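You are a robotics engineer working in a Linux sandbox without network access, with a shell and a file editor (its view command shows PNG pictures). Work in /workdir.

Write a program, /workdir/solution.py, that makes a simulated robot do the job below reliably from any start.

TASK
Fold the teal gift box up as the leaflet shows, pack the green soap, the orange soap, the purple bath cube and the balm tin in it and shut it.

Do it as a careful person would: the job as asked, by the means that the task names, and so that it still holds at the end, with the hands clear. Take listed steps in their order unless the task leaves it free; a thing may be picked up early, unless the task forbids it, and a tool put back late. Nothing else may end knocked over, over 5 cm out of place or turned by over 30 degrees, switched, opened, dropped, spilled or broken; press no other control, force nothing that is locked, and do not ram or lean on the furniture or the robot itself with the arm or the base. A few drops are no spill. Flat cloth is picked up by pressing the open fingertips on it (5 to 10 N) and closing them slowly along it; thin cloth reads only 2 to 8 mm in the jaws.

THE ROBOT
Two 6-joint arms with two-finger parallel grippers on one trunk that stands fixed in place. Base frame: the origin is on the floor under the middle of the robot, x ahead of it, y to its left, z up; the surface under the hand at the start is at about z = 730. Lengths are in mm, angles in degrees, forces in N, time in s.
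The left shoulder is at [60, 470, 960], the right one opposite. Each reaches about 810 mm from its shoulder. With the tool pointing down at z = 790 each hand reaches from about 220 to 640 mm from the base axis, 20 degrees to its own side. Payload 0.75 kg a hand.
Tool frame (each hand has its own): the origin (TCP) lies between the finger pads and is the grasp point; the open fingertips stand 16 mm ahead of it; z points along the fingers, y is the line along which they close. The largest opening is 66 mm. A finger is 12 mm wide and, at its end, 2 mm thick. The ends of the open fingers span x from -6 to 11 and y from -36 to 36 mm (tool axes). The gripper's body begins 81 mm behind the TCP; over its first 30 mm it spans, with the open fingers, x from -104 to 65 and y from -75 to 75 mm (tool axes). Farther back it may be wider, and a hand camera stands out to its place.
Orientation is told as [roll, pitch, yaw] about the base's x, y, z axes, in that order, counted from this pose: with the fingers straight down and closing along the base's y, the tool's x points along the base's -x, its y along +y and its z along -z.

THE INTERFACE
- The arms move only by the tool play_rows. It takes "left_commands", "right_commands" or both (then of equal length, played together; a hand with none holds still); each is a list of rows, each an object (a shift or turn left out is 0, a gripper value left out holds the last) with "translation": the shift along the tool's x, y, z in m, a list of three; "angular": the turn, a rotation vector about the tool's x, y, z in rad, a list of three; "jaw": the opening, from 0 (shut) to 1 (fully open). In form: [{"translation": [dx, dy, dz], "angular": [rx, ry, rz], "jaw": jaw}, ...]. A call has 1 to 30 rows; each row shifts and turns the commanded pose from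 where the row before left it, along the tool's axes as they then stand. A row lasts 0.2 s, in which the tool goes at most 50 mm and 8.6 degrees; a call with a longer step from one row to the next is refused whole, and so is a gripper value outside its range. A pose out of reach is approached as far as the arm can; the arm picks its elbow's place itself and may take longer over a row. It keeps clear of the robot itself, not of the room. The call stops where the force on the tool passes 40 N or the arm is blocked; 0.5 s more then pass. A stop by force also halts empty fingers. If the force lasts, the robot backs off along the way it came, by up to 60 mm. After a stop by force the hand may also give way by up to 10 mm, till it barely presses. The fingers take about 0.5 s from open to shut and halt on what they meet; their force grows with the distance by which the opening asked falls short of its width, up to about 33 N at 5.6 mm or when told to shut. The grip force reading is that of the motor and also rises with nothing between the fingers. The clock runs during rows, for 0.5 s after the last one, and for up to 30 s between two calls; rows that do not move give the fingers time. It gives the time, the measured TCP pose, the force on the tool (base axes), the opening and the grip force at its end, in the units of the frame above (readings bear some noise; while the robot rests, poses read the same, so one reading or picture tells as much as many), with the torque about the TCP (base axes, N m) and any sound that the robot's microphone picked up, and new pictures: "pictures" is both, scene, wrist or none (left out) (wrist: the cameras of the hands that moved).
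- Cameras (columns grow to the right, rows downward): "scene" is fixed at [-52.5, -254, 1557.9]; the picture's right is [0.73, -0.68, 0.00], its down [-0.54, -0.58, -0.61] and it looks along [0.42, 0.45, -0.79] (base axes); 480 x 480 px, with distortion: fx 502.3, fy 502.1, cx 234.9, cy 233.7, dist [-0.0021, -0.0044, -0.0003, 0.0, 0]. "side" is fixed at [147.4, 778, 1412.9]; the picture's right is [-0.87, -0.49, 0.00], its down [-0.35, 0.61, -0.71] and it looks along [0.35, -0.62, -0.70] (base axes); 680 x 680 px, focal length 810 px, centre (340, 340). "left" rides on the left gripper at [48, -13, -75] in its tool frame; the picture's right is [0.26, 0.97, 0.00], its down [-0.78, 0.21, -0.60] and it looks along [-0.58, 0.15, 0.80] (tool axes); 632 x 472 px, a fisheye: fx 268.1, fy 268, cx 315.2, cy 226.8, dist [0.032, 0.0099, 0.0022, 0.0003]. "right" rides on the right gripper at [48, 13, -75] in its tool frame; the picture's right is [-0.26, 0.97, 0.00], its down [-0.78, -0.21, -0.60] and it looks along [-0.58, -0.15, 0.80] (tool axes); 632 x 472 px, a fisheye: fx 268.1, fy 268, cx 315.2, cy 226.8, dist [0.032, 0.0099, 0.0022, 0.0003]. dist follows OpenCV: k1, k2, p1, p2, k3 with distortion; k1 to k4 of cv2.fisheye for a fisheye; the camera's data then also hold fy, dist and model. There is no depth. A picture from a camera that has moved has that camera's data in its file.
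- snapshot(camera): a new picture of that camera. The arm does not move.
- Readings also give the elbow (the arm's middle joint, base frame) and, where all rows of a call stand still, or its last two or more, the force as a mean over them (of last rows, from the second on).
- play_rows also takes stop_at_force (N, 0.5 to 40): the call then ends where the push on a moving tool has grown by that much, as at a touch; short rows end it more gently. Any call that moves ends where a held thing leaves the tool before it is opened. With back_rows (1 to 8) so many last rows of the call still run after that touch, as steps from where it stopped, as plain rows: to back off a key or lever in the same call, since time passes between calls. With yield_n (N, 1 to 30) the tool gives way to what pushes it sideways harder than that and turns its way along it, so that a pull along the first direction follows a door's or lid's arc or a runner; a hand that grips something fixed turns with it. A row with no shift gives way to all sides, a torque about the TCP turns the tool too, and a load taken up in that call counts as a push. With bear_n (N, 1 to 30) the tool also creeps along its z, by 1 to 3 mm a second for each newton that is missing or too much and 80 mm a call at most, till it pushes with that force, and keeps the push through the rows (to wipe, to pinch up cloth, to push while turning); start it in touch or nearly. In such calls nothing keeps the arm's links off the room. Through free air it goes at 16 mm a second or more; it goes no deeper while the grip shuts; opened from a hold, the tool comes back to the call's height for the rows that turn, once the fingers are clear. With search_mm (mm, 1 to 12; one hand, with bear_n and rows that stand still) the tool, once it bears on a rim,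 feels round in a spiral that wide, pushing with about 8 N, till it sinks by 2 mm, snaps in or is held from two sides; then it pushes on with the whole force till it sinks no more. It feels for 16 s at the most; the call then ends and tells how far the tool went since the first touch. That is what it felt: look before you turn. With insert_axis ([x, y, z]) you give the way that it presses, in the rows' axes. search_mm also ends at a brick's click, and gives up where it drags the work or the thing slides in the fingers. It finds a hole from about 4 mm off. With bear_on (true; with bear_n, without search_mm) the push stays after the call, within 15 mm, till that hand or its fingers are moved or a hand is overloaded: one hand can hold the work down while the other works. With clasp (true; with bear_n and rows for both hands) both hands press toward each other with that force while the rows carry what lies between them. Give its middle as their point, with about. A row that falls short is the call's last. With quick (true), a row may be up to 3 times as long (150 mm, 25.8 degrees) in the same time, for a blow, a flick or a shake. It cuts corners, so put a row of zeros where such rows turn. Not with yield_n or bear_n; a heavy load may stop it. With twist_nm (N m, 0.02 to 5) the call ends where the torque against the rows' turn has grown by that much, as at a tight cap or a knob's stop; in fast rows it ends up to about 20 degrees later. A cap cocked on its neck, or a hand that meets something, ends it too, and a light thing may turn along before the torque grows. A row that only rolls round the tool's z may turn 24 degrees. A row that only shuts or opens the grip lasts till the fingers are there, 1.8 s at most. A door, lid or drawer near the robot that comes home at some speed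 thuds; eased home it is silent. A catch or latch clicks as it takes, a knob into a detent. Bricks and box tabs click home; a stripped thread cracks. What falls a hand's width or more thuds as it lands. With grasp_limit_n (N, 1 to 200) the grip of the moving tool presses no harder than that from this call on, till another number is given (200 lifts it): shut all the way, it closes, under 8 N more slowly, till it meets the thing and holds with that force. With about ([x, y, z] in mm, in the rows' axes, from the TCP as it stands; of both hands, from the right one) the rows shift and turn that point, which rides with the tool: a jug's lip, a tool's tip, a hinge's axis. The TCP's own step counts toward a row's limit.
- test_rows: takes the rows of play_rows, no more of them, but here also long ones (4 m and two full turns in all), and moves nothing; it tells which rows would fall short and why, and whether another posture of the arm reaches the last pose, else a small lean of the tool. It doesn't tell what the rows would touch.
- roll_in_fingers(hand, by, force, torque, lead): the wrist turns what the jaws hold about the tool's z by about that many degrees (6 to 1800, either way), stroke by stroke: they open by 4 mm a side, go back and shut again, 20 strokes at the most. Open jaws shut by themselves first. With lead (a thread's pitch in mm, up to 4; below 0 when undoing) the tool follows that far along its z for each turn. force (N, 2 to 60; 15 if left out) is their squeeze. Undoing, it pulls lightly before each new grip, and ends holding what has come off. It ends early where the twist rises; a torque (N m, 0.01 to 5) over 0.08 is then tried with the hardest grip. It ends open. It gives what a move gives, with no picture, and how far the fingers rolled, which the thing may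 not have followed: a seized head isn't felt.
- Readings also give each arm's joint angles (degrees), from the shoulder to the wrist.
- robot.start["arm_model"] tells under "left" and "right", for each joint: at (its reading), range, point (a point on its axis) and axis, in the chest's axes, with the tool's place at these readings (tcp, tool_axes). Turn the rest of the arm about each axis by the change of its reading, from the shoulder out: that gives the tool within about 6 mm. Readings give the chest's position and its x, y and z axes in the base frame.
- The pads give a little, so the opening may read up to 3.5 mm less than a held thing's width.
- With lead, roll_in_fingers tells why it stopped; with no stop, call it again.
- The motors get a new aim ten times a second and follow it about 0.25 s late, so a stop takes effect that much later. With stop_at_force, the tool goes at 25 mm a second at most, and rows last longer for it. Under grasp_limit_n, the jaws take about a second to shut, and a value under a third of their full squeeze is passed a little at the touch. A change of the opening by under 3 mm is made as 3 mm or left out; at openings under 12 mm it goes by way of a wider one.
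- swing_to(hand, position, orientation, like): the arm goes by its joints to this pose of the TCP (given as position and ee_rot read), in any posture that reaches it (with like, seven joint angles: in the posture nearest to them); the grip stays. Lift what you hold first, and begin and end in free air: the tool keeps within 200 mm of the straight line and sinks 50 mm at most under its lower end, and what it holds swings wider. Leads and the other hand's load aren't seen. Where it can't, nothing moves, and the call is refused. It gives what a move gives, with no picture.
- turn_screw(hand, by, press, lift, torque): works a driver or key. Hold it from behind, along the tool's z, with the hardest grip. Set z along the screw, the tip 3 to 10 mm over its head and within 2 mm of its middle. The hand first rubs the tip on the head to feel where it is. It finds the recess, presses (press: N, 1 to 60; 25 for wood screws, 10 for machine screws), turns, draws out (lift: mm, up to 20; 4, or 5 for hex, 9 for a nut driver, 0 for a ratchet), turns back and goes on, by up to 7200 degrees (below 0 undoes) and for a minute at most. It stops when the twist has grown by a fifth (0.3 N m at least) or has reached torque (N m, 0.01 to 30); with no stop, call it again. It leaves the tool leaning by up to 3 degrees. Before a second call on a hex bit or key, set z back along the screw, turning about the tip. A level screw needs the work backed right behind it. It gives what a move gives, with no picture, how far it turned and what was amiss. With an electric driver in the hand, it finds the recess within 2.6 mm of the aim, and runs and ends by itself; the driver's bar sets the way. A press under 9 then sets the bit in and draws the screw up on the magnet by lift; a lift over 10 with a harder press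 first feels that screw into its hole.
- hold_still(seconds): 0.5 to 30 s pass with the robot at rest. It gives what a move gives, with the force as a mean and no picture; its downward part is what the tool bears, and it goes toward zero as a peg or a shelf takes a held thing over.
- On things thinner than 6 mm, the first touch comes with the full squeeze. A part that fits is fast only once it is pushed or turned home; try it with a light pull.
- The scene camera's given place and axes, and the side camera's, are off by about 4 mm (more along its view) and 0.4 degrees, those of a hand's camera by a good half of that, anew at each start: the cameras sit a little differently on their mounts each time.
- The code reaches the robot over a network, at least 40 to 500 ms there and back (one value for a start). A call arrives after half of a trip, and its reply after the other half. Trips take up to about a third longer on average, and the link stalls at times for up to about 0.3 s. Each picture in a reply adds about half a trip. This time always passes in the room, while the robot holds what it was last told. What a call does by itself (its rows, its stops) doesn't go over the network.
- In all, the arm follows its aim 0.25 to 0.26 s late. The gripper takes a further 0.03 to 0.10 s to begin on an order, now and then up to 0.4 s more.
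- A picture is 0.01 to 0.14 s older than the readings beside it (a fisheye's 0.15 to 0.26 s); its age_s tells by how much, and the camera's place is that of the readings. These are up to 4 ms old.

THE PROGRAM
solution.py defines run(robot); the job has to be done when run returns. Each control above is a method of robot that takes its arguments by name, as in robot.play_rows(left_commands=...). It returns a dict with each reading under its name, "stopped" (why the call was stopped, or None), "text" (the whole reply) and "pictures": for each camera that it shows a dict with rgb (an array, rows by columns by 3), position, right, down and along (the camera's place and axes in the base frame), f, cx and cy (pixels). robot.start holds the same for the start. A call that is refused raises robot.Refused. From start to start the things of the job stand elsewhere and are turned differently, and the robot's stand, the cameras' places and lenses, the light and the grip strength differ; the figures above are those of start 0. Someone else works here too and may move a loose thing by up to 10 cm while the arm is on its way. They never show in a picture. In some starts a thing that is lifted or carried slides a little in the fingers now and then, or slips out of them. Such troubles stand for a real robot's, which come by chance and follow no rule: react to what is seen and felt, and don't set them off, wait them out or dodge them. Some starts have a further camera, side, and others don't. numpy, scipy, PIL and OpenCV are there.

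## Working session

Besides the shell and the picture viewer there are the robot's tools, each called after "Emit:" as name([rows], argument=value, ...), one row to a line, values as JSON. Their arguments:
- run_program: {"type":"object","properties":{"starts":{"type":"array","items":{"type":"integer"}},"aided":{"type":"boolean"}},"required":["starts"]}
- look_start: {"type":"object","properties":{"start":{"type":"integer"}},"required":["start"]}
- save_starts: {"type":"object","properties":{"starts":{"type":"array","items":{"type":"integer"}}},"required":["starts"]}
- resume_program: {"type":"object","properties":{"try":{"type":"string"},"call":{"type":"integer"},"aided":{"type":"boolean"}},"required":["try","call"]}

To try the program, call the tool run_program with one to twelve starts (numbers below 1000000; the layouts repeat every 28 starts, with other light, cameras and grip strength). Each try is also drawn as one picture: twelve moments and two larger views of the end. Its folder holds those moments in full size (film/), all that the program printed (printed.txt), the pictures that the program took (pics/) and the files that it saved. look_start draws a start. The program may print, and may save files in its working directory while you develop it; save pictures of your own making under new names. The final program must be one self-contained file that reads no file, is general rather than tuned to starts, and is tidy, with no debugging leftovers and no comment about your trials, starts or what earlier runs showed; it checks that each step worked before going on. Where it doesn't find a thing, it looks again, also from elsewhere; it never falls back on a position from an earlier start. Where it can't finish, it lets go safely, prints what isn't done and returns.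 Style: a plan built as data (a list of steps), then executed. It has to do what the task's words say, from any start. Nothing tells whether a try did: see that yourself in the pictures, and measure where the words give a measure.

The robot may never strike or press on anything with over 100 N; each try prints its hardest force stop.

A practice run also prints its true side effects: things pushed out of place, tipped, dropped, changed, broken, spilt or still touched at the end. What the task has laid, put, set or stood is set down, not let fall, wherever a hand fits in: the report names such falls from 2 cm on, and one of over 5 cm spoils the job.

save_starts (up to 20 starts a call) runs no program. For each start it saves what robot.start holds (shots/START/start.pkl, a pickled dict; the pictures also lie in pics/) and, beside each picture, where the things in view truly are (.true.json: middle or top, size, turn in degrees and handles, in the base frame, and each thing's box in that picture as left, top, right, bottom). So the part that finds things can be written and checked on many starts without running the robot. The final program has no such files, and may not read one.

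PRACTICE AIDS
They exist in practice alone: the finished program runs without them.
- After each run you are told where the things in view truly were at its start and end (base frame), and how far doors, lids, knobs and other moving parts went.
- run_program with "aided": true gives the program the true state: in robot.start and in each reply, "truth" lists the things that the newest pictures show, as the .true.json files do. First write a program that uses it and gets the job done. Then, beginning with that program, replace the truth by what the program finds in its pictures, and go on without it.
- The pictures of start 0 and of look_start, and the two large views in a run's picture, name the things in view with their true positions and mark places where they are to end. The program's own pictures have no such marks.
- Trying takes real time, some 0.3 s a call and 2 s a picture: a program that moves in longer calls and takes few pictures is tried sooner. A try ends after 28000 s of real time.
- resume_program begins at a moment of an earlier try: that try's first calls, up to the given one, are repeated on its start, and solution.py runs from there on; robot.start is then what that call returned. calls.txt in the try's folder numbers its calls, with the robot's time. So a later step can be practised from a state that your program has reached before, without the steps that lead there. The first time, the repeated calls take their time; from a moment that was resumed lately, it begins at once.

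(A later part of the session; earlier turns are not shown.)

```bash
cd /workdir; cat src/i_packing.py
```

```text
# Where each item goes in the box, in the order of packing. One that the hand which takes it can't bring there
# is set down in the last slot, which both hands reach, and is moved on from there.
SLOTS = {"balm tin": (31, 34), "purple bath cube": (-31, 35), "orange soap": (31, -20), "green soap": (-31, -20)}
HANDOVER = SLOTS["green soap"]


def rim(item):
    """Points round an item's top face and their outward normals, as complex numbers."""
    length, width = ITEMS[item]
    if item == "balm tin":
        normals = np.exp(2j * np.pi * np.arange(24) / 24)
        return normals * width / 2, normals
    shares = np.linspace(-0.8, 0.8, 6)
    points = np.r_[length / 2 + 0.5j * width * shares, length / 2 * shares + 0.5j * width]
    normals = np.repeat([1, 1j], 6)
    return np.r_[points, -points], np.r_[normals, -normals]


def fit_item(views, item, near, floor, reach=30):
    """Place and turn of an item near a point, from its colour and the edges of its top, and how well it fits."""
    half, (points, normals) = reach + 45, rim(item)
    grid = near + np.stack(np.meshgrid(*[np.arange(-half, half + 1.0)] * 2), -1)
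    colours, slopes = [], []
    for view in views:
        colours.append(cv2.GaussianBlur(from_above(view, likeness(view[0], item), floor + ITEM_HEIGHT * 0.6, grid), (0, 0), 2))
        rgb = np.dstack([from_above(view, np.log(view[0].rgb[..., k] + 20), floor + ITEM_HEIGHT, grid) for k in range(3)])
        rgb = cv2.GaussianBlur(rgb, (0, 0), 1.0)
        slopes.append(np.dstack([cv2.Sobel(rgb, -1, 1, 0), cv2.Sobel(rgb, -1, 0, 1)]) / 8)
    colour, moves, best = np.mean(colours, 0), np.arange(-reach, reach + 1), (-1.0, None)

    def shifted(image, point):
        return image[np.ix_(half + round(point.imag) + moves, half + round(point.real) + moves)]

    for yaw in range(0, 1 if item == "balm tin" else 180, 3):
        score = 0
        for point, normal in zip(points * np.exp(1j * np.radians(yaw)), normals * np.exp(1j * np.radians(yaw))):
            score = score + shifted(colour, 0.65 * point) - shifted(colour, point + 7 * normal)
            for slope in slopes:
                part = shifted(slope, point)
                score = score + np.tanh(norm(part[..., :3] * normal.real + part[..., 3:] * normal.imag) / 0.12) / len(slopes)
        if score.max() / len(points) > best[0]:
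            row, column = np.unravel_index(score.argmax(), score.shape)
            best = (score.max() / len(points), vec(near[0] + moves[column], near[1] + moves[row], yaw))
    return best


def item_grip(turned, lean, behind):
    """In an item's frame, on its underside: jaws that lean about their closing line, away from where they grip."""
    along = -np.copysign(behind, lean) - 8 * sin(lean)
    return turn(Z, turned) @ shift(along, 0, 2 + 4.8 * sin(abs(lean))) @ turn(Y, lean) @ DOWN


def resting(place, floor):
    return shift(*place[:2], TABLE + floor) @ turn(Z, place[2])


def in_box(rig, place):
    return (np.abs(apply(inverse(rig.world.box()), (*place[:2], 0))[:2]) < (88, 56)).all()


def awkwardness(rig, hand, pose, opening):
    """The cost of coming down to a pose from above; infinite where the hand would meet the box or the table's things."""
    points = apply(pose, hand_points(opening))
    gap = rig.world.gap(points)
    if gap < 2.5 or points[:len(BULK), 2].min() < TABLE + 34:
        return np.inf
    return 25 * max(0, 8 - gap) + rig.effort(hand, [shift(z=66) @ pose, shift(z=-8) @ pose], 3.5)


def slot(rig, point):
    return rig.world.box() @ shift(*point, CARD / 2)


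def stopover(rig):
    """A free place on the table between the hands."""
    points = GRID[::3, ::3].reshape(-1, 2)
    room = rig.clearance[::3, ::3].ravel()
    before = apply(inverse(rig.world.box()), np.c_[points, np.zeros(len(points))])[:, 1] + 60
    cost = norm(points - (360, 0)) + 10 * (30 - room).clip(0) + 10 * (45 + before).clip(0) + 10 * (270 - points[:, 0]).clip(0)
    return resting((*points[cost.argmin()], 0), 0)


def plan_transfer(rig, item, place):
    """The hand, its grip on an item at a place, the width that it holds, and where it sets the item down with what grip."""
    length, width = ITEMS[item]
    boxed, best, least = in_box(rig, place), None, np.inf
    targets = [(slot(rig, SLOTS[item]), 0, HANDS)]
    if not boxed:
        stops = (slot(rig, HANDOVER), 220), (stopover(rig), 700)
        targets += [(stop, detour, [RIGHT]) for stop, detour in stops if norm(stop[:2, 3] - place[:2]) > 40]
    for target, detour, hands in targets:
        for lean, hand, side, turned in product(np.arange(0.5, 38, 3), hands, (1, -1), range(0, 360, 30 if item == "balm tin" else 90)):
            held, behind = (length, 0) if turned % 180 else (width, (length - width) / 2)
            cost = detour + 6 * lean + 10 * (held - width)
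            if cost < least:
                grip = item_grip(turned, side * lean, behind)
                cost += awkwardness(rig, hand, resting(place, CARD if boxed else BOARD) @ grip, held + 14)
            if cost < least:
                setting = item_grip(-90 * side, side * lean, behind)
                cost += awkwardness(rig, hand, target @ setting, held + 11)
            if cost < least:
                best, least = (hand, grip, held, target, setting), cost
    return best


def spot_item(rig, view, item, near=None, reach=30):
    """How well an item's shape fits in a hand's view, and its place; the fit is 0 where not even its colour shows."""
    clear, point = find_item([view], item, near)
    fit, place = fit_item([view], item, point, TABLE + (CARD if in_box(rig, point) else BOARD), reach)
    return fit * (clear > 0.06), place


def locate(rig, item):
    """Finds an item, from the fixed cameras and from the right hand; one that is seen but doesn't lie flat is a last resort."""
    views, tried, best = rig.fixed_views(), [], (0.0, None)
    spots = [rig.places[item], np.median(list(rig.places.values()), 0), vec(330, 40), vec(330, -240), vec(460, -200), vec(460, 0)]
    while spots and best[0] < 0.75:
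        clear, point = find_item(views, item)
        tried.append(point if clear > 0.1 and all(norm(point - other) > 40 for other in tried) else spots.pop(0))
        hover(rig, RIGHT, tried[-1] - (55, 0), 170)
        views.append(rig.view(RIGHT))
        best = max(best, spot_item(rig, views[-1], item), key=lambda found: found[0])
    if best[0] < 0.66:
        raise Failed(f"the {item} isn't found")
    rig.places[item] = best[1][:2]
    return best[1]


def take(rig, hand, item, place, grip, held):
    """Looks at an item from close by, feels for what it lies on and grips it."""
    floor = CARD if in_box(rig, place) else BOARD
    rig.travel(hand, resting(place, 66) @ grip, 100 if hand == RIGHT else rig.world.height() + 50, jaw=OPEN)
    fit, found = spot_item(rig, rig.view(hand), item, place[:2], 14)
    if fit < 0.6 or norm(found[:2] - place[:2]) > 25:
        raise Failed(f"the {item} isn't where it was")
    period = {"balm tin": 1, "purple bath cube": 90}.get(item, 180)
    found[2] = place[2] + (found[2] - place[2] + period / 2) % period - period / 2
    rig.move(hand, resting(found, 56) @ grip, jaw=held + 14 if fit > 0.85 or floor == CARD else OPEN, grasp_limit_n=200)
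    rig.settle(hand, lambda: resting(found, floor + 22) @ grip)
    rig.move(hand, resting(found, 0 if floor == BOARD else floor) @ grip, step=4, hold=2)
    felt = (rig.tip(hand) - resting(found, -2) @ grip)[2, 3]
    if felt > 16:
        raise Failed(f"a finger has landed on the {item}")
    if floor == BOARD and felt > 5:
        rig.move(hand, resting(found, BOARD) @ grip, hold=1)
    rig.stay(hand, jaw=0, hold=5, grasp_limit_n=12)
    if not 12 < rig.arms[hand].width < 56:
        raise Failed(f"the {item} isn't in the jaws")


def set_down(rig, hand, item, target, grip):
    """Carries a held item to a place, sees how it sits in the jaws, lowers it until it rests and lets go."""
    arm = rig.arms[hand]
    rig.travel(hand, shift(z=66) @ target @ grip, 72)
    if arm.width < 12:
        raise Failed(f"the {item} has slipped out")
    held = rig.tip(hand) @ inverse(grip)
    fit, found = fit_item([rig.view(hand)], item, held[:2, 3], held[2, 3], 14)
    along = np.cross(grip[:3, 1], Z)
    slid = apply(inverse(held), (*found[:2], held[2, 3])) @ along * (fit > 0.75)
    for share in (1.0, 0.7, 0.4, 0.0):
        pose = target @ shift(*-share * slid * along) @ grip
        if np.isfinite(awkwardness(rig, hand, pose, arm.width + 11)):
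            break
    rig.settle(hand, lambda: shift(z=24) @ pose, 3)
    rig.move(hand, shift(z=-1) @ pose, step=4, hold=2)
    rig.release(hand, min(OPEN, arm.width + 12))
    rig.move(hand, shift(z=66) @ pose, step=15)
    rig.release(hand, OPEN)


def pack(rig, item):
    """Takes an item, sets it down in the box or on its way there, and looks where it lies."""
    place, rig.handed_over = rig.handed_over, None
    if place is None:
        rig.park(LEFT)
        place = locate(rig, item)
    transfer = plan_transfer(rig, item, place)
    if in_box(rig, place) and (not transfer or rig.stances[item] >= 4):
        rig.packed.add(item)
        return
    if not transfer:
        raise Failed(f"neither arm can take the {item} to the box")
    hand, grip, held, target, setting = transfer
    rig.stances[item] += 1
    take(rig, hand, item, place, grip, held)
    origin = rig.goal(hand) @ inverse(grip)
    try:
        set_down(rig, hand, item, target, setting)
    except Failed:
        if 12 < rig.arms[hand].width < 56 and rig.arms[hand].grip > 4:
            set_down(rig, hand, item, origin, grip)
        raise
    rig.world.loosen(3, 1)
    fit, found = spot_item(rig, rig.look(hand) or rig.view(hand), item, target[:2, 3], 14)
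    if fit > 0.6 and norm(slot(rig, SLOTS[item])[:2, 3] - found[:2]) < 16:
        rig.packed.add(item)
    elif fit > 0.6:
        rig.handed_over = found
```

```bash
cd /workdir; cat src/h_folding.py | sed -n 1,260p
```

```text
LIFTED = 17.0  # From this angle on a finger gets behind a panel.
FRONT, LID = ("front wall", "wall top", "inner wall"), ("back wall", "lid", "lid flap")
LID_PLACE, LID_SPAN = 40.0, 32.0  # Where a finger guides the lid: from the lid's middle line and from its end.


def spring_back(angle):
    """Where a crease comes to rest after it has been held at an angle."""
    return 0.59 * angle - 2


def lever_stance(rig, panel):
    """How the jaws take a panel for levering: its crease, the free edge, the inner tip's distance, the opening and the tilt."""
    world = rig.world
    crease, angle = world.crease(panel), world.angle(panel)
    if panel == "inner wall":
        crease, angle = world.box() @ CREASE[INDEX[panel]], angle + 1.1 * world.angle("wall top")
    _, out, top = polar(LENGTH[panel], max(angle, 0))
    play = 4.5 if top < 2 else 6.0
    back = min(OPEN - out - play, 10 if top < 2 else 30)
    return crease, top, back, back + out + play, np.clip(0.6 * top - 2.7, -1.5, 2.5)


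def planted(crease, lean, back, width, roll, z=CARD / 2):
    """Jaws across a crease, rolled over their inner fingertip, which stands back from it on the card."""
    return crease @ over(-back, z + 2 * sin(max(roll, 0)), *lean, roll, width)


def lever(rig, panel):
    """Raises a low panel with one fingertip planted inside its crease and the other behind its free edge.

    The jaws roll over the planted tip.
    """
    world, length, roll = rig.world, LENGTH[panel], 46.0

    def rolling(lean):
        crease, _, back, opening, _ = lever_stance(rig, panel)
        return [planted(crease, lean, back, opening, r) for r in np.linspace(0, roll, 5)]

    def hovering(height=None):
        crease, top, back, opening, tilt = lever_stance(rig, panel)
        return planted(crease, lean, back, opening, tilt, 6 if height is None else top + height)

    lean = rig.easiest(LEFT, {lean: cost + 70 * rig.stances[panel, lean[0]] for lean, cost in LEANS.items()}, rolling)
    approach(rig, LEFT, lambda: hovering(25), lever_stance(rig, panel)[3])
    rig.move(LEFT, hovering(25), jaw=lever_stance(rig, panel)[3], grasp_limit_n=200)
    rig.settle(LEFT, hovering, 2, look=True)
    crease, top, back, opening, tilt = lever_stance(rig, panel)
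    flat, inner, at = top < 2, 1 if lean[0] else -1, partial(planted, crease, lean, back)
    if flat:
        tilt += (0, -1, 1)[rig.stances[panel, lean[0]] % 3]
        rig.stances[panel, lean[0]] += 1
    finger = 0 if flat else inner * opening / 2
    rig.move(LEFT, at(opening, tilt), step=2, jaw=opening, push=-2 * Z, finger=finger)
    rig.stay(LEFT, hold=1, push=-14 * Z, finger=finger)
    snug = np.sqrt(length ** 2 - top ** 2) + back - 4
    rig.stay(LEFT, jaw=snug, hold=0, grasp_limit_n=14 if flat else 7, push=-14 * Z, finger=finger)
    rolls, firm = np.r_[tilt, steps(tilt, 22, 1.8), steps(22, roll, 4)], 19 if top < 5 else 14
    presses = np.interp(rolls, (0, 8, 20, 34), (14, firm, firm, 11))
    contact = max(top - opening * sin(tilt), 1) + back * sin(rolls)
    gaps = np.maximum(np.sqrt((length ** 2 - contact ** 2).clip(0)) + back * cos(rolls), back / cos(roll) + 5)
    world.loosen(7, 2.5)
    world.expect(panel, max(world.angle(panel), 8) + 6, 14)
    rig.follow(LEFT, list(map(at, gaps, rolls)), jaw=gaps - 12,
               push=-np.outer(presses, Z), finger=inner * gaps[-1] / 2, grasp_limit_n=8)
    widths = steps(gaps[-1], OPEN, 14)
    easing = [at(w, roll - 10 * (k + 1) / len(widths), 6) for k, w in enumerate(widths)]
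    rig.follow(LEFT, [at(gaps[-1], roll, 2), at(gaps[-1], roll, 4)] + easing, jaw=[None, None, *widths], grasp_limit_n=200)
    rig.release(LEFT, OPEN)
    rig.move(LEFT, shift(*-5 * crease[:3, 1]) @ at(OPEN, roll / 2, length + 20))


def overbend(rig, panel, angle):
    """Presses a standing panel down toward its parent with one fingertip, while the other is planted on the parent."""
    world, length, before = rig.world, LENGTH[panel], rig.world.angle(panel)
    out = length * max(cos(before), 0) + 8
    back = min(OPEN - out, 50)

    def pressing(a):
        """The opening and the roll that put the outer fingertip on the panel at this angle."""
        _, y, z = back * Y + polar(0.59 * back, a) + polar(CARD / 2, a - 90)
        return np.hypot(y, z), np.degrees(np.arctan2(z, y))

    def standing(z):
        return planted(world.crease(panel), lean, back, back + out, 4, z)

    way = [*np.linspace((back + out, 4), pressing(100), 7), *map(pressing, steps(100, angle, 7))]
    lean = rig.easiest(LEFT, LEANS, lambda lean: [planted(world.crease(panel), lean, back, *stage) for stage in way[::3] + way[-1:]])
    approach(rig, LEFT, lambda: standing(length + 20), back + out)
    rig.move(LEFT, standing(length + 20), jaw=back + out, grasp_limit_n=200)
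    rig.settle(LEFT, lambda: standing(8))
    poses, widths = [planted(world.crease(panel), lean, back, *stage) for stage in way], [width for width, _ in way]
    inner = 1 if lean[0] else -1
    rig.move(LEFT, poses[0], step=2, push=-2 * Z, finger=inner * widths[0] / 2)
    world.loosen(6, 2.5)
    world.attempt(panel, max(before, spring_back(angle)), 7)
    rig.follow(LEFT, poses, jaw=widths, push=-12 * Z, finger=inner * widths[-1] / 2, grasp_limit_n=20, hold=2)
    rig.wait(5)
    rig.follow(LEFT, poses[-2:3:-1], jaw=widths[-2:3:-1], push=-4 * Z, finger=inner * widths[-1] / 2, grasp_limit_n=200)
    rig.follow(LEFT, [shift(z=z) @ poses[4] for z in (2, 4, 7)])
    rig.release(LEFT, widths[4])
    rig.move(LEFT, standing(length + 20))


def bend(rig, panel, angle):
    """Pinches a raised panel and holds it overbent for a while."""
    world = rig.world
    flip, pitch = rig.easiest(LEFT, LEANS, lambda lean: [
        world.crease(panel) @ pose for pose in [over(30, 5, *lean)] +
        [turn(X, a) @ over(0, 32, *lean) for a in np.linspace(0, angle - 90, 6)]])
    before = world.angle(panel)
    grip, crease = pinch(rig, panel, flip, pitch), world.crease(panel)
    world.loosen(7, 2.5)
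    world.attempt(panel, max(before, spring_back(angle)), 10)
    rig.follow(LEFT, [crease @ turn(X, a) @ grip for a in steps(0, angle - 90, 5)], push=-2 * Z, hold=1)
    rig.wait(5)
    rig.follow(LEFT, [crease @ turn(X, a) @ grip for a in steps(angle - 90, 2, 8)])
    rig.release(LEFT, 24 if angle > 130 else OPEN)
    rig.withdraw(LEFT)


def lift_a_side(rig):
    """Levers up a side, so that the blank can be taken by it; if none is well placed, slides the blank first."""
    now = rig.world.x[BOX]
    moves = vec(*product(range(-100, 101, 20), range(-100, 101, 20), [0]))
    bother = sum(crowding(rig, footprint(rig), now + share * moves) for share in (0.5, 1)) / 4
    costs = []
    for side in SIDES:
        points = apply(CREASE[INDEX[side]], [(0, LENGTH[side], 0), (0, -150, 0)])
        costs.append(strain(rig, on_table(points, now + moves)).max(1) + 0.5 * crowding(rig, points[:1], now + moves) + bother
                     + 0.05 * norm(moves) + 6 * moves.any(1) - 0.3 * rig.world.angle(side))
    side, choice = np.unravel_index(np.argmin(costs), np.shape(costs))
    if moves[choice].any():
        slide(rig, moves[choice])
    else:
        lever(rig, SIDES[side])
    inspect(rig)


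def stand_up(rig, panel, rest, station):
    """One stroke toward leaving a panel standing at about the angle rest."""
    make_room(rig, station)
    angle, needed = rig.world.angle(panel), (rest + 2) / 0.59
    if angle < LIFTED:
        lever(rig, panel)
    elif angle < 68:
        bend(rig, panel, min(needed, 147))
    else:
        overbend(rig, panel, needed + 2)
    inspect(rig)


def turn_ear(rig, ear):
    """Pinches an ear from above and swings it in, well past square."""
    world, side, hinge = rig.world, PANELS[ear][0], CREASE[INDEX[ear]]
    right, back = np.sign(hinge[:2, 3])

    def at(angle, depth=20.0, level=True):
        grip = frame([right * back * Y, -back * Z, -right * X], (right * (143.5 - depth), back * 90.2, 0))
        pose, foot = world.panels()[INDEX[side]] @ turn(hinge[:3, 0], angle, hinge[:3, 3]) @ grip, world.crease(side)
        tilted = turn(foot[:3, 0], 84 - world.angle(side), foot[:3, 3]) @ pose
        return tilted if level else frame(tilted[:3, :3].T, pose[:3, 3])

    approach(rig, LEFT, lambda: at(world.angle(ear), -25, False), 26)
    start = world.angle(ear)
    rig.postures(LEFT, [at(a) for a in steps(start, 152, 7)])
    rig.move(LEFT, at(start, -5, False))
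    rig.settle(LEFT, lambda: at(start, level=False))
    grip_card(rig, LEFT)
    world.attempt(ear, 84, 12)
    world.doubt(3, side)
    world.loosen(2.5, 1.5)
    rig.follow(LEFT, [at(a) for a in steps(start, 152, 7)], hold=1)
    rig.wait(5)
    rig.follow(LEFT, [at(a) for a in steps(152, 88, 8)])
    rig.release(LEFT, 22)
    rig.move(LEFT, at(88, -30))


def turn_ears(rig, ears, x):
    """Swings ears in while the right hand holds the blank down by its inner wall, at x."""
    world = rig.world
    make_room(rig, "ears")
    if world.looks[RIGHT] < 3:
        acquaint_right(rig)
    places = {lean: tool(x, -161, CARD / 2, 0, -9 * (lean > 25), -lean) for lean in range(21, 52, 5)}
    lean = rig.easiest(RIGHT, {lean: 4 * abs(lean - 31) for lean in places},
                       lambda lean: [shift(z=z) @ world.box() @ places[lean] for z in (42, 0)])
    hold(rig, RIGHT, places[lean], 13, height=70)
    for ear in ears:
        if world.angle(ear) < 76:
            turn_ear(rig, ear)
    rig.withdraw(RIGHT, height=70)
    hover(rig, LEFT, world.x[:2], 170, 90)
    if not rig.look(LEFT) or rig.share < SURE or world.unsure():
        inspect(rig)


def at_front(rig, u, z, roll, lean=4.0, opening=0.0):
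    """The right hand at the front wall, rolled toward its shoulder; its outer fingertip is u inside the crease, z over it."""
    return rig.world.box() @ tool(-25, u - 59.6, z, 0, lean, -roll) @ shift(y=opening / 2)


def hold_base(rig):
    hold(rig, LEFT, tool(0, 25, CARD / 2, 90, 0, 26), 11, above=75, height=120)


def start_front(rig):
    """Lifts the front wall part way by the inner wall, while the left hand holds the base."""
    world = rig.world

    def at(angle, out=33.0):
        slope = 55 + 0.12 * angle
        _, y, z = polar(53.9, angle) + polar(4.9, angle + 3) + polar(out, slope)
        return at_front(rig, -y, z, 90 - slope, 2)

    hold_base(rig)
    start = world.angle("front wall")
    approach(rig, RIGHT, lambda: at(start, 90), 64)
    rig.move(RIGHT, at(start, 55))
    rig.settle(RIGHT, lambda: at(start))
    grip_card(rig, RIGHT)
    world.expect("front wall", 18, 9)
    world.expect("wall top", 3, 2)
    world.expect("inner wall", max(world.angle("inner wall"), 22), 9)
    world.loosen(4, 1.5)
    rig.follow(RIGHT, [at(a) for a in steps(start, 55, 7)], push=3 * Z, hold=1)
    rig.wait(4)
    rig.follow(RIGHT, [at(a) for a in steps(55, 30, 8)])
    rig.release(RIGHT, 30)
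    rig.move(RIGHT, at(30, 80), jaw=OPEN)
    rig.withdraw(LEFT, height=130)


def curl(rig):
    """Overbends the inner wall toward the base, so that it stays about square to the front wall."""
    world = rig.world

    def at(slope, flip, least, depth=22.0):
        wall = np.interp(slope, (105, 135), (world.angle("front wall"), 2))
        _, y, z = polar(53.9, wall) + polar(4.9, wall + 8) + polar(53 - depth, slope)
        return world.crease("front wall") @ over(y, z, flip, 0, max(slope, least) - 90)

    def slope():
        return sum(map(world.angle, FRONT))

    stance = rig.easiest(LEFT, {(flip, least): 12 * least for flip in (0, 180) for least in (70, 76, 82, 88)}, lambda stance: [
        at(slope(), *stance, -20), *(at(a, *stance) for a in np.linspace(slope(), 145, 5))])
    approach(rig, LEFT, lambda: at(slope(), *stance, -20), 48, 120)
    rig.settle(LEFT, lambda: at(slope(), *stance))
    grip_card(rig, LEFT)
    there, back = steps(slope(), 145, 5), steps(145, 110, 6)
    world.attempt("inner wall", 72, 12)
    world.doubt(6, "front wall")
    world.loosen(6, 2.5)
    rig.follow(LEFT, [at(a, *stance) for a in there], push=-Z, hold=1)
    rig.wait(5)
    rig.follow(LEFT, [at(a, *stance) for a in back])
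    rig.release(LEFT, 22)
    rig.follow(LEFT, line(rig.goal(LEFT), at(110, *stance, -25)))
    rig.withdraw(LEFT, height=140)
```

```bash
cd /workdir; cat src/h_folding.py | sed -n 260,520p
```

```text
    rig.withdraw(LEFT, height=140)


def roll_over(rig):
    """The right hand pushes the front wall up, reaches over it and draws the inner wall down against it."""
    world, inward, wide, upright = rig.world, rig.world.box()[:3, 1], 50.0, 77.0

    def upper(u, z, opening=0.0):
        roll = np.interp(z, (8, 24), (32, 44))
        return at_front(rig, u - opening * cos(roll), z - opening * sin(roll), roll, 4, opening)

    def ridge(angle):
        return -58 * cos(angle), 58 * sin(angle)

    def outside(z, angle):
        return -z * cos(angle) / sin(angle) - CARD / 2

    def drawing(slope):
        """The outer finger rests on the front wall and the upper one on the inner wall, which is at this slope."""
        angle, out = np.interp(slope, (-60, -10), (86, upright)), np.interp(slope, (-70, -30, 0, 30), (31, 32, 35, 42))
        roll, lean = np.interp(slope, (-70, -30, 0), (20, 34, 44)), np.interp(slope, (-70, 0), (-20, 4))
        u, z = ridge(angle) + (polar(out, slope) + polar(2, slope + 90))[1:]
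        low = 25.0
        for _ in range(4):
            opening = (u - outside(low, angle)) / cos(roll)
            low = z - opening * sin(roll)
        return at_front(rig, outside(low, angle), low, roll, lean, opening), opening

    hold_base(rig)
    approach(rig, RIGHT, lambda: upper(-110, 70), OPEN, 110)
    rig.stay(RIGHT, jaw=0, hold=0, grasp_limit_n=200)
    start = min(world.angle("front wall"), upright - 10)
    u, low = ridge(start)[0], max(ridge(start)[1] - 12, 8)
    rig.move(RIGHT, upper(u - 40, low + 20))
    rig.settle(RIGHT, lambda: upper(u - 22, low))
    for panel, angle, spread in zip(FRONT, (60, 15, 85), (25, 12, 20)):
        world.expect(panel, angle, spread)
    world.doubt(4, *SIDES)
    angles = steps(start, upright - 5, 4)
    widths = [np.clip(1.6 * (a - 38), 0, wide) * (a > 45.5) for a in angles]
    rig.move(RIGHT, upper(u - 4, low), step=6)
    rig.follow(RIGHT, [upper(ridge(a)[0] - 1, max(low, ridge(a)[1] - 10), w) for a, w in zip(angles, widths)],
               jaw=widths, push=inward)
    crossing = vec((-19, 52, 58), (-19, 60, 64), (-17, 65, 66), (-11, 70, 66), (-2, 74, 66), (7, 77, 64), (13, 78, 60), (18, 79, 54))
    rig.follow(RIGHT, [upper(*point) for point in crossing], jaw=crossing[:, 2], hold=1)
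    for slopes in np.array_split(steps(35, -68, 5), 4):
        poses, widths = zip(*map(drawing, slopes))
        rig.follow(RIGHT, poses, jaw=widths, push=-2 * Z, hold=1)
        rig.check_place(RIGHT, 11)
    rig.stay(RIGHT, jaw=0, hold=2)
    rig.withdraw(LEFT)
    if not 3 < rig.arms[RIGHT].width < 10:
        raise Failed("the inner wall wasn't caught")
    pull = np.clip(world.x[1] - 150, 0, 70)
    while pull > 0 and crowding(rig, vec(*[(x, -60 - pull, 0) for x in range(-90, 91, 30)]), world.x[None, BOX])[0] > 8:
        pull -= 5
    rig.move(RIGHT, shift(*-pull * inward) @ rig.goal(RIGHT), step=8, push=-2 * Z, hold=1)
    world.put(shift(*-pull * inward) @ world.box(), 5, 2)
    rig.move(RIGHT, clamp(rig, -20), swing=3, push=-3 * Z, hold=2)


def clamp(rig, lean, z=24.0, opening=6.0):
    """The right hand astride the rolled wall, as upright as its reach allows."""
    def at(roll):
        return at_front(rig, 2.25 - opening / 2, z, roll, lean, opening)

    return at(rig.easiest(RIGHT, {roll: 12 * roll for roll in range(3, 25, 3)}, lambda roll: [at(roll)]))


def clamp_again(rig):
    """Takes the rolled wall between the right fingers from above."""
    approach(rig, RIGHT, lambda: shift(*10 * rig.world.box()[:3, 1]) @ clamp(rig, -20, 85, 50), 50)
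    rig.settle(RIGHT, lambda: shift(*14 * rig.world.box()[:3, 1]) @ clamp(rig, -20, 24, 50))
    rig.move(RIGHT, clamp(rig, -20), step=5, jaw=0, hold=3)


def press_tabs(rig):
    """With the inner wall held in lightly, one left fingertip presses the wall's top until the tabs click home."""
    world = rig.world
    for panel, angle in zip(FRONT, (90, 55, 125)):
        world.expect(panel, angle, 2)
    for panel in NAMES[1:5]:
        world.expect(panel, 89, 1)
    rig.stay(RIGHT, jaw=12, hold=1)
    rig.move(RIGHT, turn(world.box()[:3, 1], -11, rig.goal(RIGHT)[:3, 3]) @ rig.goal(RIGHT), swing=3)
    rig.stay(RIGHT, jaw=0, hold=4, grasp_limit_n=5, push=-Z)
    place = tool(72, -56, 54, 90, 8, 18) @ shift(y=-34)
    world.loosen(4, 2)
    approach(rig, LEFT, lambda: world.box() @ shift(10, 30, 40) @ place, OPEN, 150)
    rig.settle(LEFT, lambda: world.box() @ shift(z=12) @ place, 2)
    for force in (8, 14, 20, 25, 28):
        rig.move(LEFT, world.box() @ place, push=-force * Z, finger=34, hold=4)
        if rig.clicks > 1:
            break
    rig.release(RIGHT, 24)
    rig.move(LEFT, shift(z=5) @ rig.tip(LEFT), step=3)
    rig.move(LEFT, shift(0, 40, 50) @ rig.goal(LEFT))
    rig.withdraw(RIGHT)
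    world.loosen(5, 2)
    if rig.clicks:
        world.lock(*NAMES[1:5], *FRONT)
    for panel, angle, spread in zip(FRONT, (75, 35, 100), (20, 12, 15)):
        world.expect(panel, angle, spread)


def fold_front(rig):
    """One stroke toward a front wall that is up, rolled over and locked."""
    wall, top, inner = map(rig.world.angle, FRONT)
    if wall + top + inner < LIFTED + 1:
        lever(rig, "inner wall")
    elif wall > 75:
        clamp_again(rig)
        press_tabs(rig)
    else:
        make_room(rig, "front")
        if wall < 13:
            start_front(rig)
        elif top + inner < 62:
            curl(rig)
        else:
            rig.clicks = 0
            roll_over(rig)
            press_tabs(rig)
    inspect(rig)


def hold_front(rig, x, lean):
    """The right hand's open fingers lie across the top of the front wall, on both sides of x, and hold the box down."""
    hold(rig, RIGHT, tool(x, -51, 54.5, 90, 0, -lean), 12, jaw=OPEN)


def swing_lid(rig, there, back):
    """Leads the back wall and the lid by a wing to one pair of angles, holds them there and eases off to another pair."""
    world = rig.world

    def at(angles, out=0.0):
        swing = turn(X, angles[0], 59.6 * Y) @ turn(X, angles[1], 113.5 * Y)
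        return world.box() @ swing @ tool(87.3, 168, 29, 90, 0, 42 + sum(angles) / 9) @ shift(z=-out)

    def way(first, last):
        return [at(angles) for angles in np.linspace(first, last, int(np.abs(np.subtract(last, first)).max() / 5) + 2)[1:]]

    start = [world.angle(panel) for panel in LID[:2]]
    rig.postures(LEFT, [at(start, 50), *way(start, there)])
    hold_front(rig, -10, 62)
    approach(rig, LEFT, lambda: at(start, 50), 40, max(110, world.height() + 50))
    rig.settle(LEFT, lambda: at(start, 22))
    rig.move(LEFT, at(start), step=8, hold=1)
    grip_card(rig, LEFT, 12)
    world.attempt("back wall", 38, 14)
    world.attempt("lid", 0, 2)
    world.doubt(2, "right lid wing")
    world.loosen(4, 2)
    for poses in np.array_split(way(start, there), 3):
        rig.follow(LEFT, poses, hold=1)
    rig.wait(4)
    rig.follow(LEFT, way(there, back))
    rig.release(LEFT, 26)
    rig.move(LEFT, at(back, 55))
    rig.withdraw(RIGHT, 30)
    inspect(rig)


def raise_back(rig):
    """Swings the back wall and the lid upright; they stay about half way up."""
    make_room(rig, "packing")
    swing_lid(rig, (89, 0), (48, 0))


def lid_hinge(rig, back):
    return rig.world.box() @ shift(*vec(LID_PLACE, 59.6, 0) + polar(53.9, back))


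def astride(rig, back, lid, span, roll, opening):
    """The rear fingertip on the lid, at a span from its end; the jaws rolled forward from the lid's plane."""
    point = polar(LENGTH["lid"] - span, back + lid) + polar(CARD / 2, back + lid - 90)
    return lid_hinge(rig, back) @ shift(*point) @ turn(X, back + lid + roll - 180) @ shift(y=-opening / 2) @ DOWN


def push_lid(rig):
    """Pushes the back wall up and the lid over from behind, and opens the jaws across the lid's end."""
    world = rig.world

    def behind(back, lid, off=0.0):
        slope = back + lid
        point = polar(np.interp(slope, (50, 80, 140), (105, 92, LENGTH["lid"] - LID_SPAN)), slope)
        point += polar(np.interp(slope, (40, 90, 140), (14, 3, 1)) + off, slope - 90)
        return lid_hinge(rig, back) @ tool(*point, 0, 0, np.interp(slope, (90, 140), (50, 44)))

    back, lid = map(world.angle, LID[:2])
    rig.travel(LEFT, shift(*35 * world.box()[:3, 1]) @ behind(back, lid, 14), world.height() + 60, jaw=0)
    rig.move(LEFT, behind(back, lid), step=10)
    for guess in zip(LID, (52, 40, 50), (15, 18, 18)):
        world.expect(*guess)
    for poses in np.array_split([behind(a, lid) for a in steps(back, 90, 5)] + [behind(90, a) for a in steps(lid, 50, 5)], 3):
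        rig.follow(LEFT, poses, hold=1)
        rig.check_place(RIGHT, 12)
    widths = steps(0, OPEN, 14)
    rig.follow(LEFT, [astride(rig, 90, 50, LID_SPAN, -4, width) for width in widths], jaw=widths, hold=2)


def tuck_flap(rig):
    """Folds the lid's flap under, leads it in behind the front wall and presses the lid down.

    One left finger lies on the lid while the flat of the other sets the flap's angle.
    """
    def through(*stances, press=0.0):
        way = np.vstack([np.linspace(a, b, 8)[1:] for a, b in zip(stances, stances[1:])])
        rig.follow(LEFT, [astride(rig, *stance) for stance in way], jaw=way[:, 4], push=-press * Z, finger=way[-1, 4] / 2, hold=1)
        rig.check_place(LEFT, 12)

    across, meeting, folded = (90, 50, LID_SPAN, -4, OPEN), (90, 51, LID_SPAN, 21, OPEN), (86, 58, 63, 22, 55)
    inside, freed, shut = (87, 80, 61, 21, 55), (89, 83, 59, -2, OPEN), (90, 91, 59, -6, OPEN)
    make_room(rig, "shutting")
    hold_front(rig, LID_PLACE - 68, 68)
    push_lid(rig)
    through(across, meeting, (87, 56, 50, 24, 60), folded)
    through(folded, inside, press=1)
    rig.withdraw(RIGHT, 45, 90)
    through(inside, (88, 81, 60, 13, OPEN), freed, press=2)
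    through(freed, shut, shut, press=6)


def press_lid(rig):
    """Presses home a lid whose flap is in."""
    start = rig.world.angle("lid") - 15
    rig.travel(LEFT, astride(rig, 90, start, LID_SPAN, -4, 0), 130, jaw=0)
    rig.follow(LEFT, [astride(rig, 90, a, LID_SPAN, -4, 0) for a in steps(start, 90, 3)], push=-6 * Z, hold=3)


def shut_lid(rig):
    """One stroke toward a shut lid; whether the box's inside still shows tells where to look for the lid."""
    world = rig.world
    if world.angle("back wall") > 80 and world.angle("lid") > 72:
        press_lid(rig)
    elif world.angle("lid") > 18:
        return swing_lid(rig, (42, -22), (42, 4))
    else:
        tuck_flap(rig)
    rig.withdraw(LEFT, height=215)
    rig.wait(4)
    hover(rig, LEFT, apply(world.box(), (0, -50, 0))[:2], 215)
    view = rig.view(LEFT)
    inside = apply(world.box(), np.stack(np.meshgrid(np.arange(-60, 61, 2), np.arange(-40, 41, 2), [0]), -1)[:, :, 0])
    bare = (from_above(view, view[0].card, TABLE + 40, inside[..., :2]) < 0).astype(np.uint8)
    covered = not cv2.erode(bare, np.ones((8, 8), np.uint8), borderValue=0).any()
    for panel, *guess in zip(LID, *((88, 85, 88), (2, 7, 3)) if covered else ((52, 48, 42), (10, 10, 12))):
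        world.expect(panel, *guess)
    world.loosen(8, 3)
    inspect(rig)
```

```bash
cd /workdir; cat src/a_geometry.py src/b_blank.py src/c_picture.py
```

```text
import re
import time
from collections import Counter
from functools import partial
from itertools import product

import cv2
import numpy as np
from scipy.spatial.transform import Rotation

X, Y, Z = np.eye(3)
TABLE = 730.0
HANDS = LEFT, RIGHT = "left", "right"


def vec(*values):
    return np.array(values, float)


def norm(v):
    return np.linalg.norm(v, axis=-1)


def sin(degrees):
    return np.sin(np.radians(degrees))


def cos(degrees):
    return np.cos(np.radians(degrees))


def polar(radius, degrees):
    """A point in the plane across the x axis, at an angle from y toward z."""
    return radius * vec(0, cos(degrees), sin(degrees))


def shift(x=0.0, y=0.0, z=0.0):
    pose = np.eye(4)
    pose[:3, 3] = x, y, z
    return pose


def turn(axis, degrees=None, about=None):
    """Rotation about an axis through a point; with no angle, the axis is a rotation vector in degrees."""
    size = float(np.linalg.norm(axis))
    pose = np.eye(4)
    if size < 1e-12:
        return pose
    x, y, z = np.asarray(axis, float) / size
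    angle = np.radians(size if degrees is None else degrees)
    cross = np.array([[0, -z, y], [z, 0, -x], [-y, x, 0]])
    pose[:3, :3] += np.sin(angle) * cross + (1 - np.cos(angle)) * cross @ cross
    if about is not None:
        pose[:3, 3] = about - pose[:3, :3] @ about
    return pose


def frame(axes, origin):
    """Pose from three nearly orthogonal axes and an origin."""
    u, _, v = np.linalg.svd(np.array(axes, float).T)
    pose = shift(*origin)
    pose[:3, :3] = u @ v
    return pose


def inverse(pose):
    out = np.eye(4)
    out[:3, :3] = pose[:3, :3].T
    out[:3, 3] = -pose[:3, :3].T @ pose[:3, 3]
    return out


def apply(pose, points):
    return np.asarray(points, float) @ pose[:3, :3].T + pose[:3, 3]


def difference(a, b):
    """Shift (mm) and rotation vector (degrees) that take pose a to pose b."""
    return b[:3, 3] - a[:3, 3], Rotation.from_matrix(b[:3, :3] @ a[:3, :3].T).as_rotvec(degrees=True)


def displaced(pose, move, spin=(0, 0, 0)):
    return shift(*move) @ turn(spin, about=pose[:3, 3]) @ pose


def line(a, b, step=30.0, swing=6.0):
    """Evenly spaced poses after a, up to b."""
    move, spin = difference(a, b)
    count = int(np.ceil(max(norm(move) / step, norm(spin) / swing, 1e-6)))
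    return [displaced(a, move * k / count, spin * k / count) for k in range(1, count + 1)]


def steps(first, last, size):
    """Evenly spaced values after first, up to last."""
    return np.linspace(first, last, int(np.ceil(max(abs(last - first) / size, 1e-6))) + 1)[1:]


def wrap(degrees):
    return (degrees + 180.0) % 360.0 - 180.0


DOWN = turn(Y, 180)
TIP = shift(3.5, 0, 16)
JOINTS = [0, 1, 3, 4, 5, 6]


def tool(x, y, z, yaw=0.0, lean_x=0.0, lean_y=0.0):
    """Fingertips at a point, pointing down, turned by yaw and with the wrist leaning toward x and y."""
    return shift(x, y, z) @ turn((-lean_y, lean_x, 0)) @ turn(Z, yaw) @ DOWN


class Chain:
    """Kinematics of one arm, from joint angles in degrees to the frame between the fingertips."""

    def __init__(self, model, chest):
        self.at = vec(*model["at"])[JOINTS]
        self.points = np.array(model["point"])[JOINTS] + chest
        self.axes = np.array(model["axis"])[JOINTS]
        self.axes /= norm(self.axes)[:, None]
        self.limits = np.array(model["range"])[JOINTS]
        self.tip = frame(model["tool_axes"], model["tcp"] + chest) @ TIP
        self.shoulder = self.points[1]

    def forward(self, q):
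        pose, points, axes = np.eye(4), [], []
        for point, axis, angle in zip(self.points, self.axes, q - self.at):
            points.append(apply(pose, point))
            axes.append(pose[:3, :3] @ axis)
            pose = pose @ turn(axis, angle, point)
        return pose @ self.tip, np.array(points), np.array(axes)

    def solve(self, goal, q=None):
        """Joint angles for a pose, near q or in the ordinary posture, and what is left of the distance."""
        fresh = q is None
        q = self.seed(goal) if fresh else q.copy()
        for _ in range(25):
            pose, points, axes = self.forward(q)
            move, spin = difference(pose, goal)
            error = np.r_[move, 3.5 * spin]
            if norm(error) < 0.02:
                break
            slope = np.hstack([np.radians(np.cross(axes, pose[:3, 3] - points)), 3.5 * axes]).T
            change = np.linalg.solve(slope.T @ slope + 0.006 * np.eye(6), slope.T @ error)
            q += change * min(1.0, 25.0 / np.abs(change).max())
        if fresh:
            q[5] = wrap(q[5])
        return q, norm(error)

    def seed(self, goal):
        q = vec(self.at[0], 35, 85, 0, 60, 0)
        now = self.forward(q)[0][:3, 3] - self.shoulder
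        wanted = apply(goal, (0, 0, -216)) - self.shoulder
        q[0] += self.axes[0, 2] * wrap(np.degrees(np.arctan2(wanted[1], wanted[0]) - np.arctan2(now[1], now[0])))
        pose, _, axes = self.forward(q)
        q[5] = np.degrees(np.arctan2(np.cross(pose[:3, 0], goal[:3, 0]) @ axes[5], pose[:3, 0] @ goal[:3, 0]))
        return q

    def margin(self, q):
        """Degrees left before the nearest joint limit or the wrist's straight posture."""
        return min((q - self.limits[:, 0]).min(), (self.limits[:, 1] - q).min(), q[4] - 10, q[2] - 16)
CARD = 1.5


def mirrored(outline):
    return [(-x, y) for x, y in outline][::-1]


def symmetric(outline):
    return outline + mirrored(outline)


SIDE = [(91, -57.2), (145, -57.2), (145, 57.2), (91, 57.2)]
BACK_EAR = [(93.7, 57.2), (143.5, 57.2), (143.5, 96), (133.5, 116.3), (93.7, 116.3)]
FRONT_EAR = [(x, -y) for x, y in BACK_EAR][::-1]
WING = [(87.3, 119), (96, 120.5), (105, 126.3), (115, 137), (125, 152.3), (134.5, 170.5), (134.5, 202.5), (87.3, 220.5)]

# The blank laid flat, seen from its inside: x along the base, y toward the lid.
# Each panel has its parent, a point on its crease, the crease's axis and its outline.
PANELS = {
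    "base": (None, (0, 0), (1, 0), symmetric([(91, -59.6), (91, 59.6)])),
    "right side": ("base", (91, 0), (0, -1), SIDE),
    "left side": ("base", (-91, 0), (0, 1), mirrored(SIDE)),
    "right front ear": ("right side", (118, -57.2), (-1, 0), FRONT_EAR),
    "left front ear": ("left side", (-118, -57.2), (-1, 0), mirrored(FRONT_EAR)),
    "right back ear": ("right side", (118, 57.2), (1, 0), BACK_EAR),
    "left back ear": ("left side", (-118, 57.2), (1, 0), mirrored(BACK_EAR)),
    "front wall": ("base", (0, -59.6), (-1, 0), symmetric([(91.5, -113.5), (91.5, -59.6)])),
    "wall top": ("front wall", (0, -113.5), (-1, 0), symmetric([(89, -118.4), (89, -113.5)])),
    "inner wall": ("wall top", (0, -118.4), (-1, 0), symmetric([(86, -171.5), (88.7, -118.4)])),
    "back wall": ("base", (0, 59.6), (1, 0), symmetric([(91, 59.6), (91, 113.5)])),
    "lid": ("back wall", (0, 113.5), (1, 0), symmetric([(87.3, 113.5), (87.3, 225.2)])),
    "lid flap": ("lid", (0, 225.2), (1, 0), symmetric([(83, 225.2), (72, 272)])),
    "right lid wing": ("lid", (87.3, 186.5), (0, -1), WING),
    "left lid wing": ("lid", (-87.3, 186.5), (0, 1), mirrored(WING)),
}
NAMES = list(PANELS)
INDEX = {name: i for i, name in enumerate(NAMES)}
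PARENT = [INDEX.get(PANELS[name][0]) for name in NAMES]
# A crease's frame has x along the crease, y toward the panel and z out of the parent's inside face.
CREASE = [frame([(*axis, 0), (-axis[1], axis[0], 0), Z], (*point, 0)) for _, point, axis, _ in PANELS.values()]

LENGTH = {name: apply(inverse(CREASE[INDEX[name]]), [(x, y, 0) for x, y in PANELS[name][3]])[:, 1].max() for name in NAMES}


def carried_by():
    """For each panel, which creases move it."""
    table = np.eye(len(NAMES), dtype=bool)
    for i in range(1, len(NAMES)):
        table[i] |= table[PARENT[i]]
    return table[:, 1:]


def borders():
    """Per panel its bounding lines; and points along all outlines, with their outward normals and panels."""
    lines = np.zeros((len(NAMES), 8, 3))
    lines[:, :, 2] = -1e3
    points, normals, owners = [], [], []
    for i, name in enumerate(NAMES):
        outline = np.array(PANELS[name][3], float)
        for j, (a, b) in enumerate(zip(outline, np.roll(outline, -1, 0))):
            normal = vec(b[1] - a[1], a[0] - b[0]) / norm(b - a)
            lines[i, j] = *normal, -normal @ a
            count = max(1, int(norm(b - a) / 5))
            for k in range(count):
                x, y = a + (b - a) * (k + 0.5) / count
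                if y < -171 and 30 < abs(x) < 71:
                    if not 37 < abs(x) < 64:
                        continue
                    y -= 2.3
                points.append((x, y, 0))
                normals.append((*normal, 0))
                owners.append(i)
    return lines, np.array(points), np.array(normals), np.array(owners)


CARRIED = carried_by()
BOUNDS, EDGE_POINTS, EDGE_NORMALS, EDGE_OWNERS = borders()


def placed_panels(base, angles):
    """For each panel, the pose that takes flat coordinates to the room."""
    poses = [base]
    for i in range(1, len(NAMES)):
        poses.append(poses[PARENT[i]] @ turn(CREASE[i][:3, 0], angles[i - 1], CREASE[i][:3, 3]))
    return np.array(poses)


def cast(poses, origin, rays, chosen=slice(None)):
    """How far along each ray each panel is met; infinite where it is missed."""
    poses, bounds = poses[chosen], BOUNDS[chosen]
    start = np.einsum("pji,pj->pi", poses[:, :3, :3], origin - poses[:, :3, 3])
    way = rays @ poses[:, :3, :3]
    depth = -start[:, None, 2] / np.where(np.abs(way[..., 2]) < 1e-9, 1e-9, way[..., 2])
    hit = start[:, None, :2] + depth[..., None] * way[..., :2]
    outside = (hit @ bounds[:, :, :2].transpose(0, 2, 1) + bounds[:, None, :, 2]).max(2)
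    return np.where((outside < 0) & (depth > 0), depth, np.inf)


def edge_points(poses):
    return np.einsum("nij,nj->ni", poses[EDGE_OWNERS, :3, :3], EDGE_POINTS) + poses[EDGE_OWNERS, :3, 3]
class Picture:
    """One picture with its lens; the camera's frame has x to the right, y down and z along the view."""

    def __init__(self, data):
        self.pose = frame([data["right"], data["down"], data["along"]], data["position"])
        self.focus = vec(data["f"], data.get("fy", data["f"]))
        self.centre = vec(data["cx"], data["cy"])
        self.fisheye = data.get("model") == "fisheye"
        dist = np.zeros(5) if data.get("dist") is None else data["dist"]
        self.radial = dist[:4] if self.fisheye else [dist[0], dist[1], dist[4], 0.0]
        self.rgb = np.asarray(data["rgb"], np.float32)
        self.bright = self.rgb.max(2)
        self.cyan = self.rgb[..., 1:].min(2) - self.rgb[..., 0]
        smooth = cv2.GaussianBlur(self.rgb, (0, 0), 0.7)
        blue_green = smooth[..., 1:].min(2)
        teal = (blue_green - smooth[..., 0]) / (blue_green + 20)
        lit = (smooth.max(2) > 0.3 * np.percentile(self.bright, 90)) | (teal > 0.27)
        # 1 on the teal card, -1 on anything else, 0 where the robot or darkness hides the view.
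        self.card = np.clip((teal - 0.1) / 0.08, -1, 1) * lit

    def hide_fingers(self, mount, width):
        for sign in (1, -1):
            corners = [(x, sign * (width / 2 + y), -h) for h in (-0.5, 25, 50, 70)
                       for x in (-5.5 - 0.36 * h, 5.5 + 0.22 * h) for y in (-0.7, 3.4 + 0.42 * h)]
            outline = cv2.convexHull(self.pixels(apply(inverse(mount), corners)).astype(np.int32))
            cv2.fillConvexPoly(self.card, outline, 0.0)

    def stretch(self, radius):
        square = np.minimum(radius * radius, 3.0)
        a, b, c, d = self.radial
        return 1 + square * (a + square * (b + square * (c + square * d)))

    def pixels(self, points):
        off = norm(points[..., :2]) + 1e-9
        radius = np.arctan2(off, points[..., 2]) if self.fisheye else off / np.maximum(points[..., 2], 1.0)
        return points[..., :2] * (radius * self.stretch(radius) / off)[..., None] * self.focus + self.centre

    def rays(self, pixels):
        flat = (pixels - self.centre) / self.focus
        seen = norm(flat) + 1e-9
        radius = seen
        for _ in range(5):
            radius = seen / self.stretch(radius)
        angle = radius if self.fisheye else np.arctan(radius)
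        return np.concatenate([flat * (np.sin(angle) / seen)[..., None], np.cos(angle)[..., None]], -1)

    def shows(self, points, border=4):
        pixels = self.pixels(points)
        size = vec(*self.bright.shape[::-1])
        return (pixels > border).all(-1) & (pixels < size - border).all(-1) & (points[..., 2] > 0.15 * norm(points))


def sample(image, pixels):
    grid = pixels.reshape(-1, pixels.shape[-2], 2).astype(np.float32)
    found = cv2.remap(image, grid[..., 0], grid[..., 1], cv2.INTER_LINEAR, borderValue=0)
    return found.reshape(pixels.shape[:-1] + image.shape[2:])


def across(picture, points, along, outward):
    """Where edge points are seen, and the edges' outward normals in the picture."""
    pixels = picture.pixels(points)
    tangent = picture.pixels(points + 0.3 * along) - pixels
    normal = tangent[:, ::-1] * (1, -1) / (norm(tangent)[:, None] + 1e-9)
    side = ((picture.pixels(points + 0.3 * outward) - pixels) * normal).sum(1)
    return pixels, normal * np.where(side < 0, -1, 1)[:, None]


def step_place(profiles, index, half):
    """Offset, in samples, of the step in each profile from the given index."""
    part = profiles[np.arange(len(profiles))[:, None], index[:, None] + np.arange(-half, half + 1)]
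    rise = part[:, :1] - part[:, -1:]
    share = (part - part[:, -1:]) / np.where(np.abs(rise) < 1, 1, rise)
    return np.clip(share, 0, 1).sum(1) - 0.5 - half


def fit_mount(picture, mount, width):
    """Corrects a hand camera's place from the outline of the dark fingers; gives it with the number of matches."""
    points, along, middles = [], [], []
    for sign in (1, -1):
        for a, b, count in (((4.8, 0, 0), (-4.8, 0, 0), 4), ((-4.8, 0, 0), (-28.1, 6.3, -66), 10),
                            ((4.8, 2.66, 0), (10.25, 13.1, -26), 8)):
            a, b = ((vec(*end) + Y * width / 2) * (1, sign, 1) for end in (a, b))
            for share in np.linspace(0.2, 0.8, count) if count == 4 else np.linspace(0.06, 0.95, count):
                points.append(a + share * (b - a))
                along.append((b - a) / norm(b - a))
                middles.append((-0.5, sign * (width / 2 + 3), -16))
    axes, given = mount[:3, :3], mount[:3, 3]
    points, along, middles, place = np.array(points), np.array(along), np.array(middles), given
    for span in (16, 12, 6, 3):
        pixels, normal = across(picture, (points - place) @ axes, along @ axes, (points - middles) @ axes)
        offsets = np.arange(-span - 2, span + 2.01, 0.5)
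        bright = sample(picture.bright, pixels[:, None] + offsets[:, None] * normal[:, None])
        i = np.arange(4, len(offsets) - 4)
        score = np.where((bright[:, i - 4] < 70) & (bright[:, i + 4] > 90), bright[:, i + 1] - bright[:, i - 1], 0)
        score = score * np.exp(-0.5 * (offsets[i] / span) ** 2)
        best, found = score.argmax(1) + 4, score.max(1) > 10
        target = pixels + normal * (offsets[best] + 0.5 * step_place(bright, best, 4))[:, None]
        for _ in range(4):
            miss, *moved = (((picture.pixels((points - place - 0.01 * way) @ axes) - target) * normal).sum(1)
                            for way in (0 * X, X, Y, Z))
            slope = (np.array(moved) - miss).T / 0.01
            weight = found / ((span / 6) ** 2 + miss ** 2)
            place = place - np.linalg.solve(slope.T @ (slope * weight[:, None]) + np.eye(3) / 6,
                                            slope.T @ (weight * miss) + (place - given) / 6)
    return frame(axes.T, place), int((found & (np.abs(miss) < 0.6)).sum())
```

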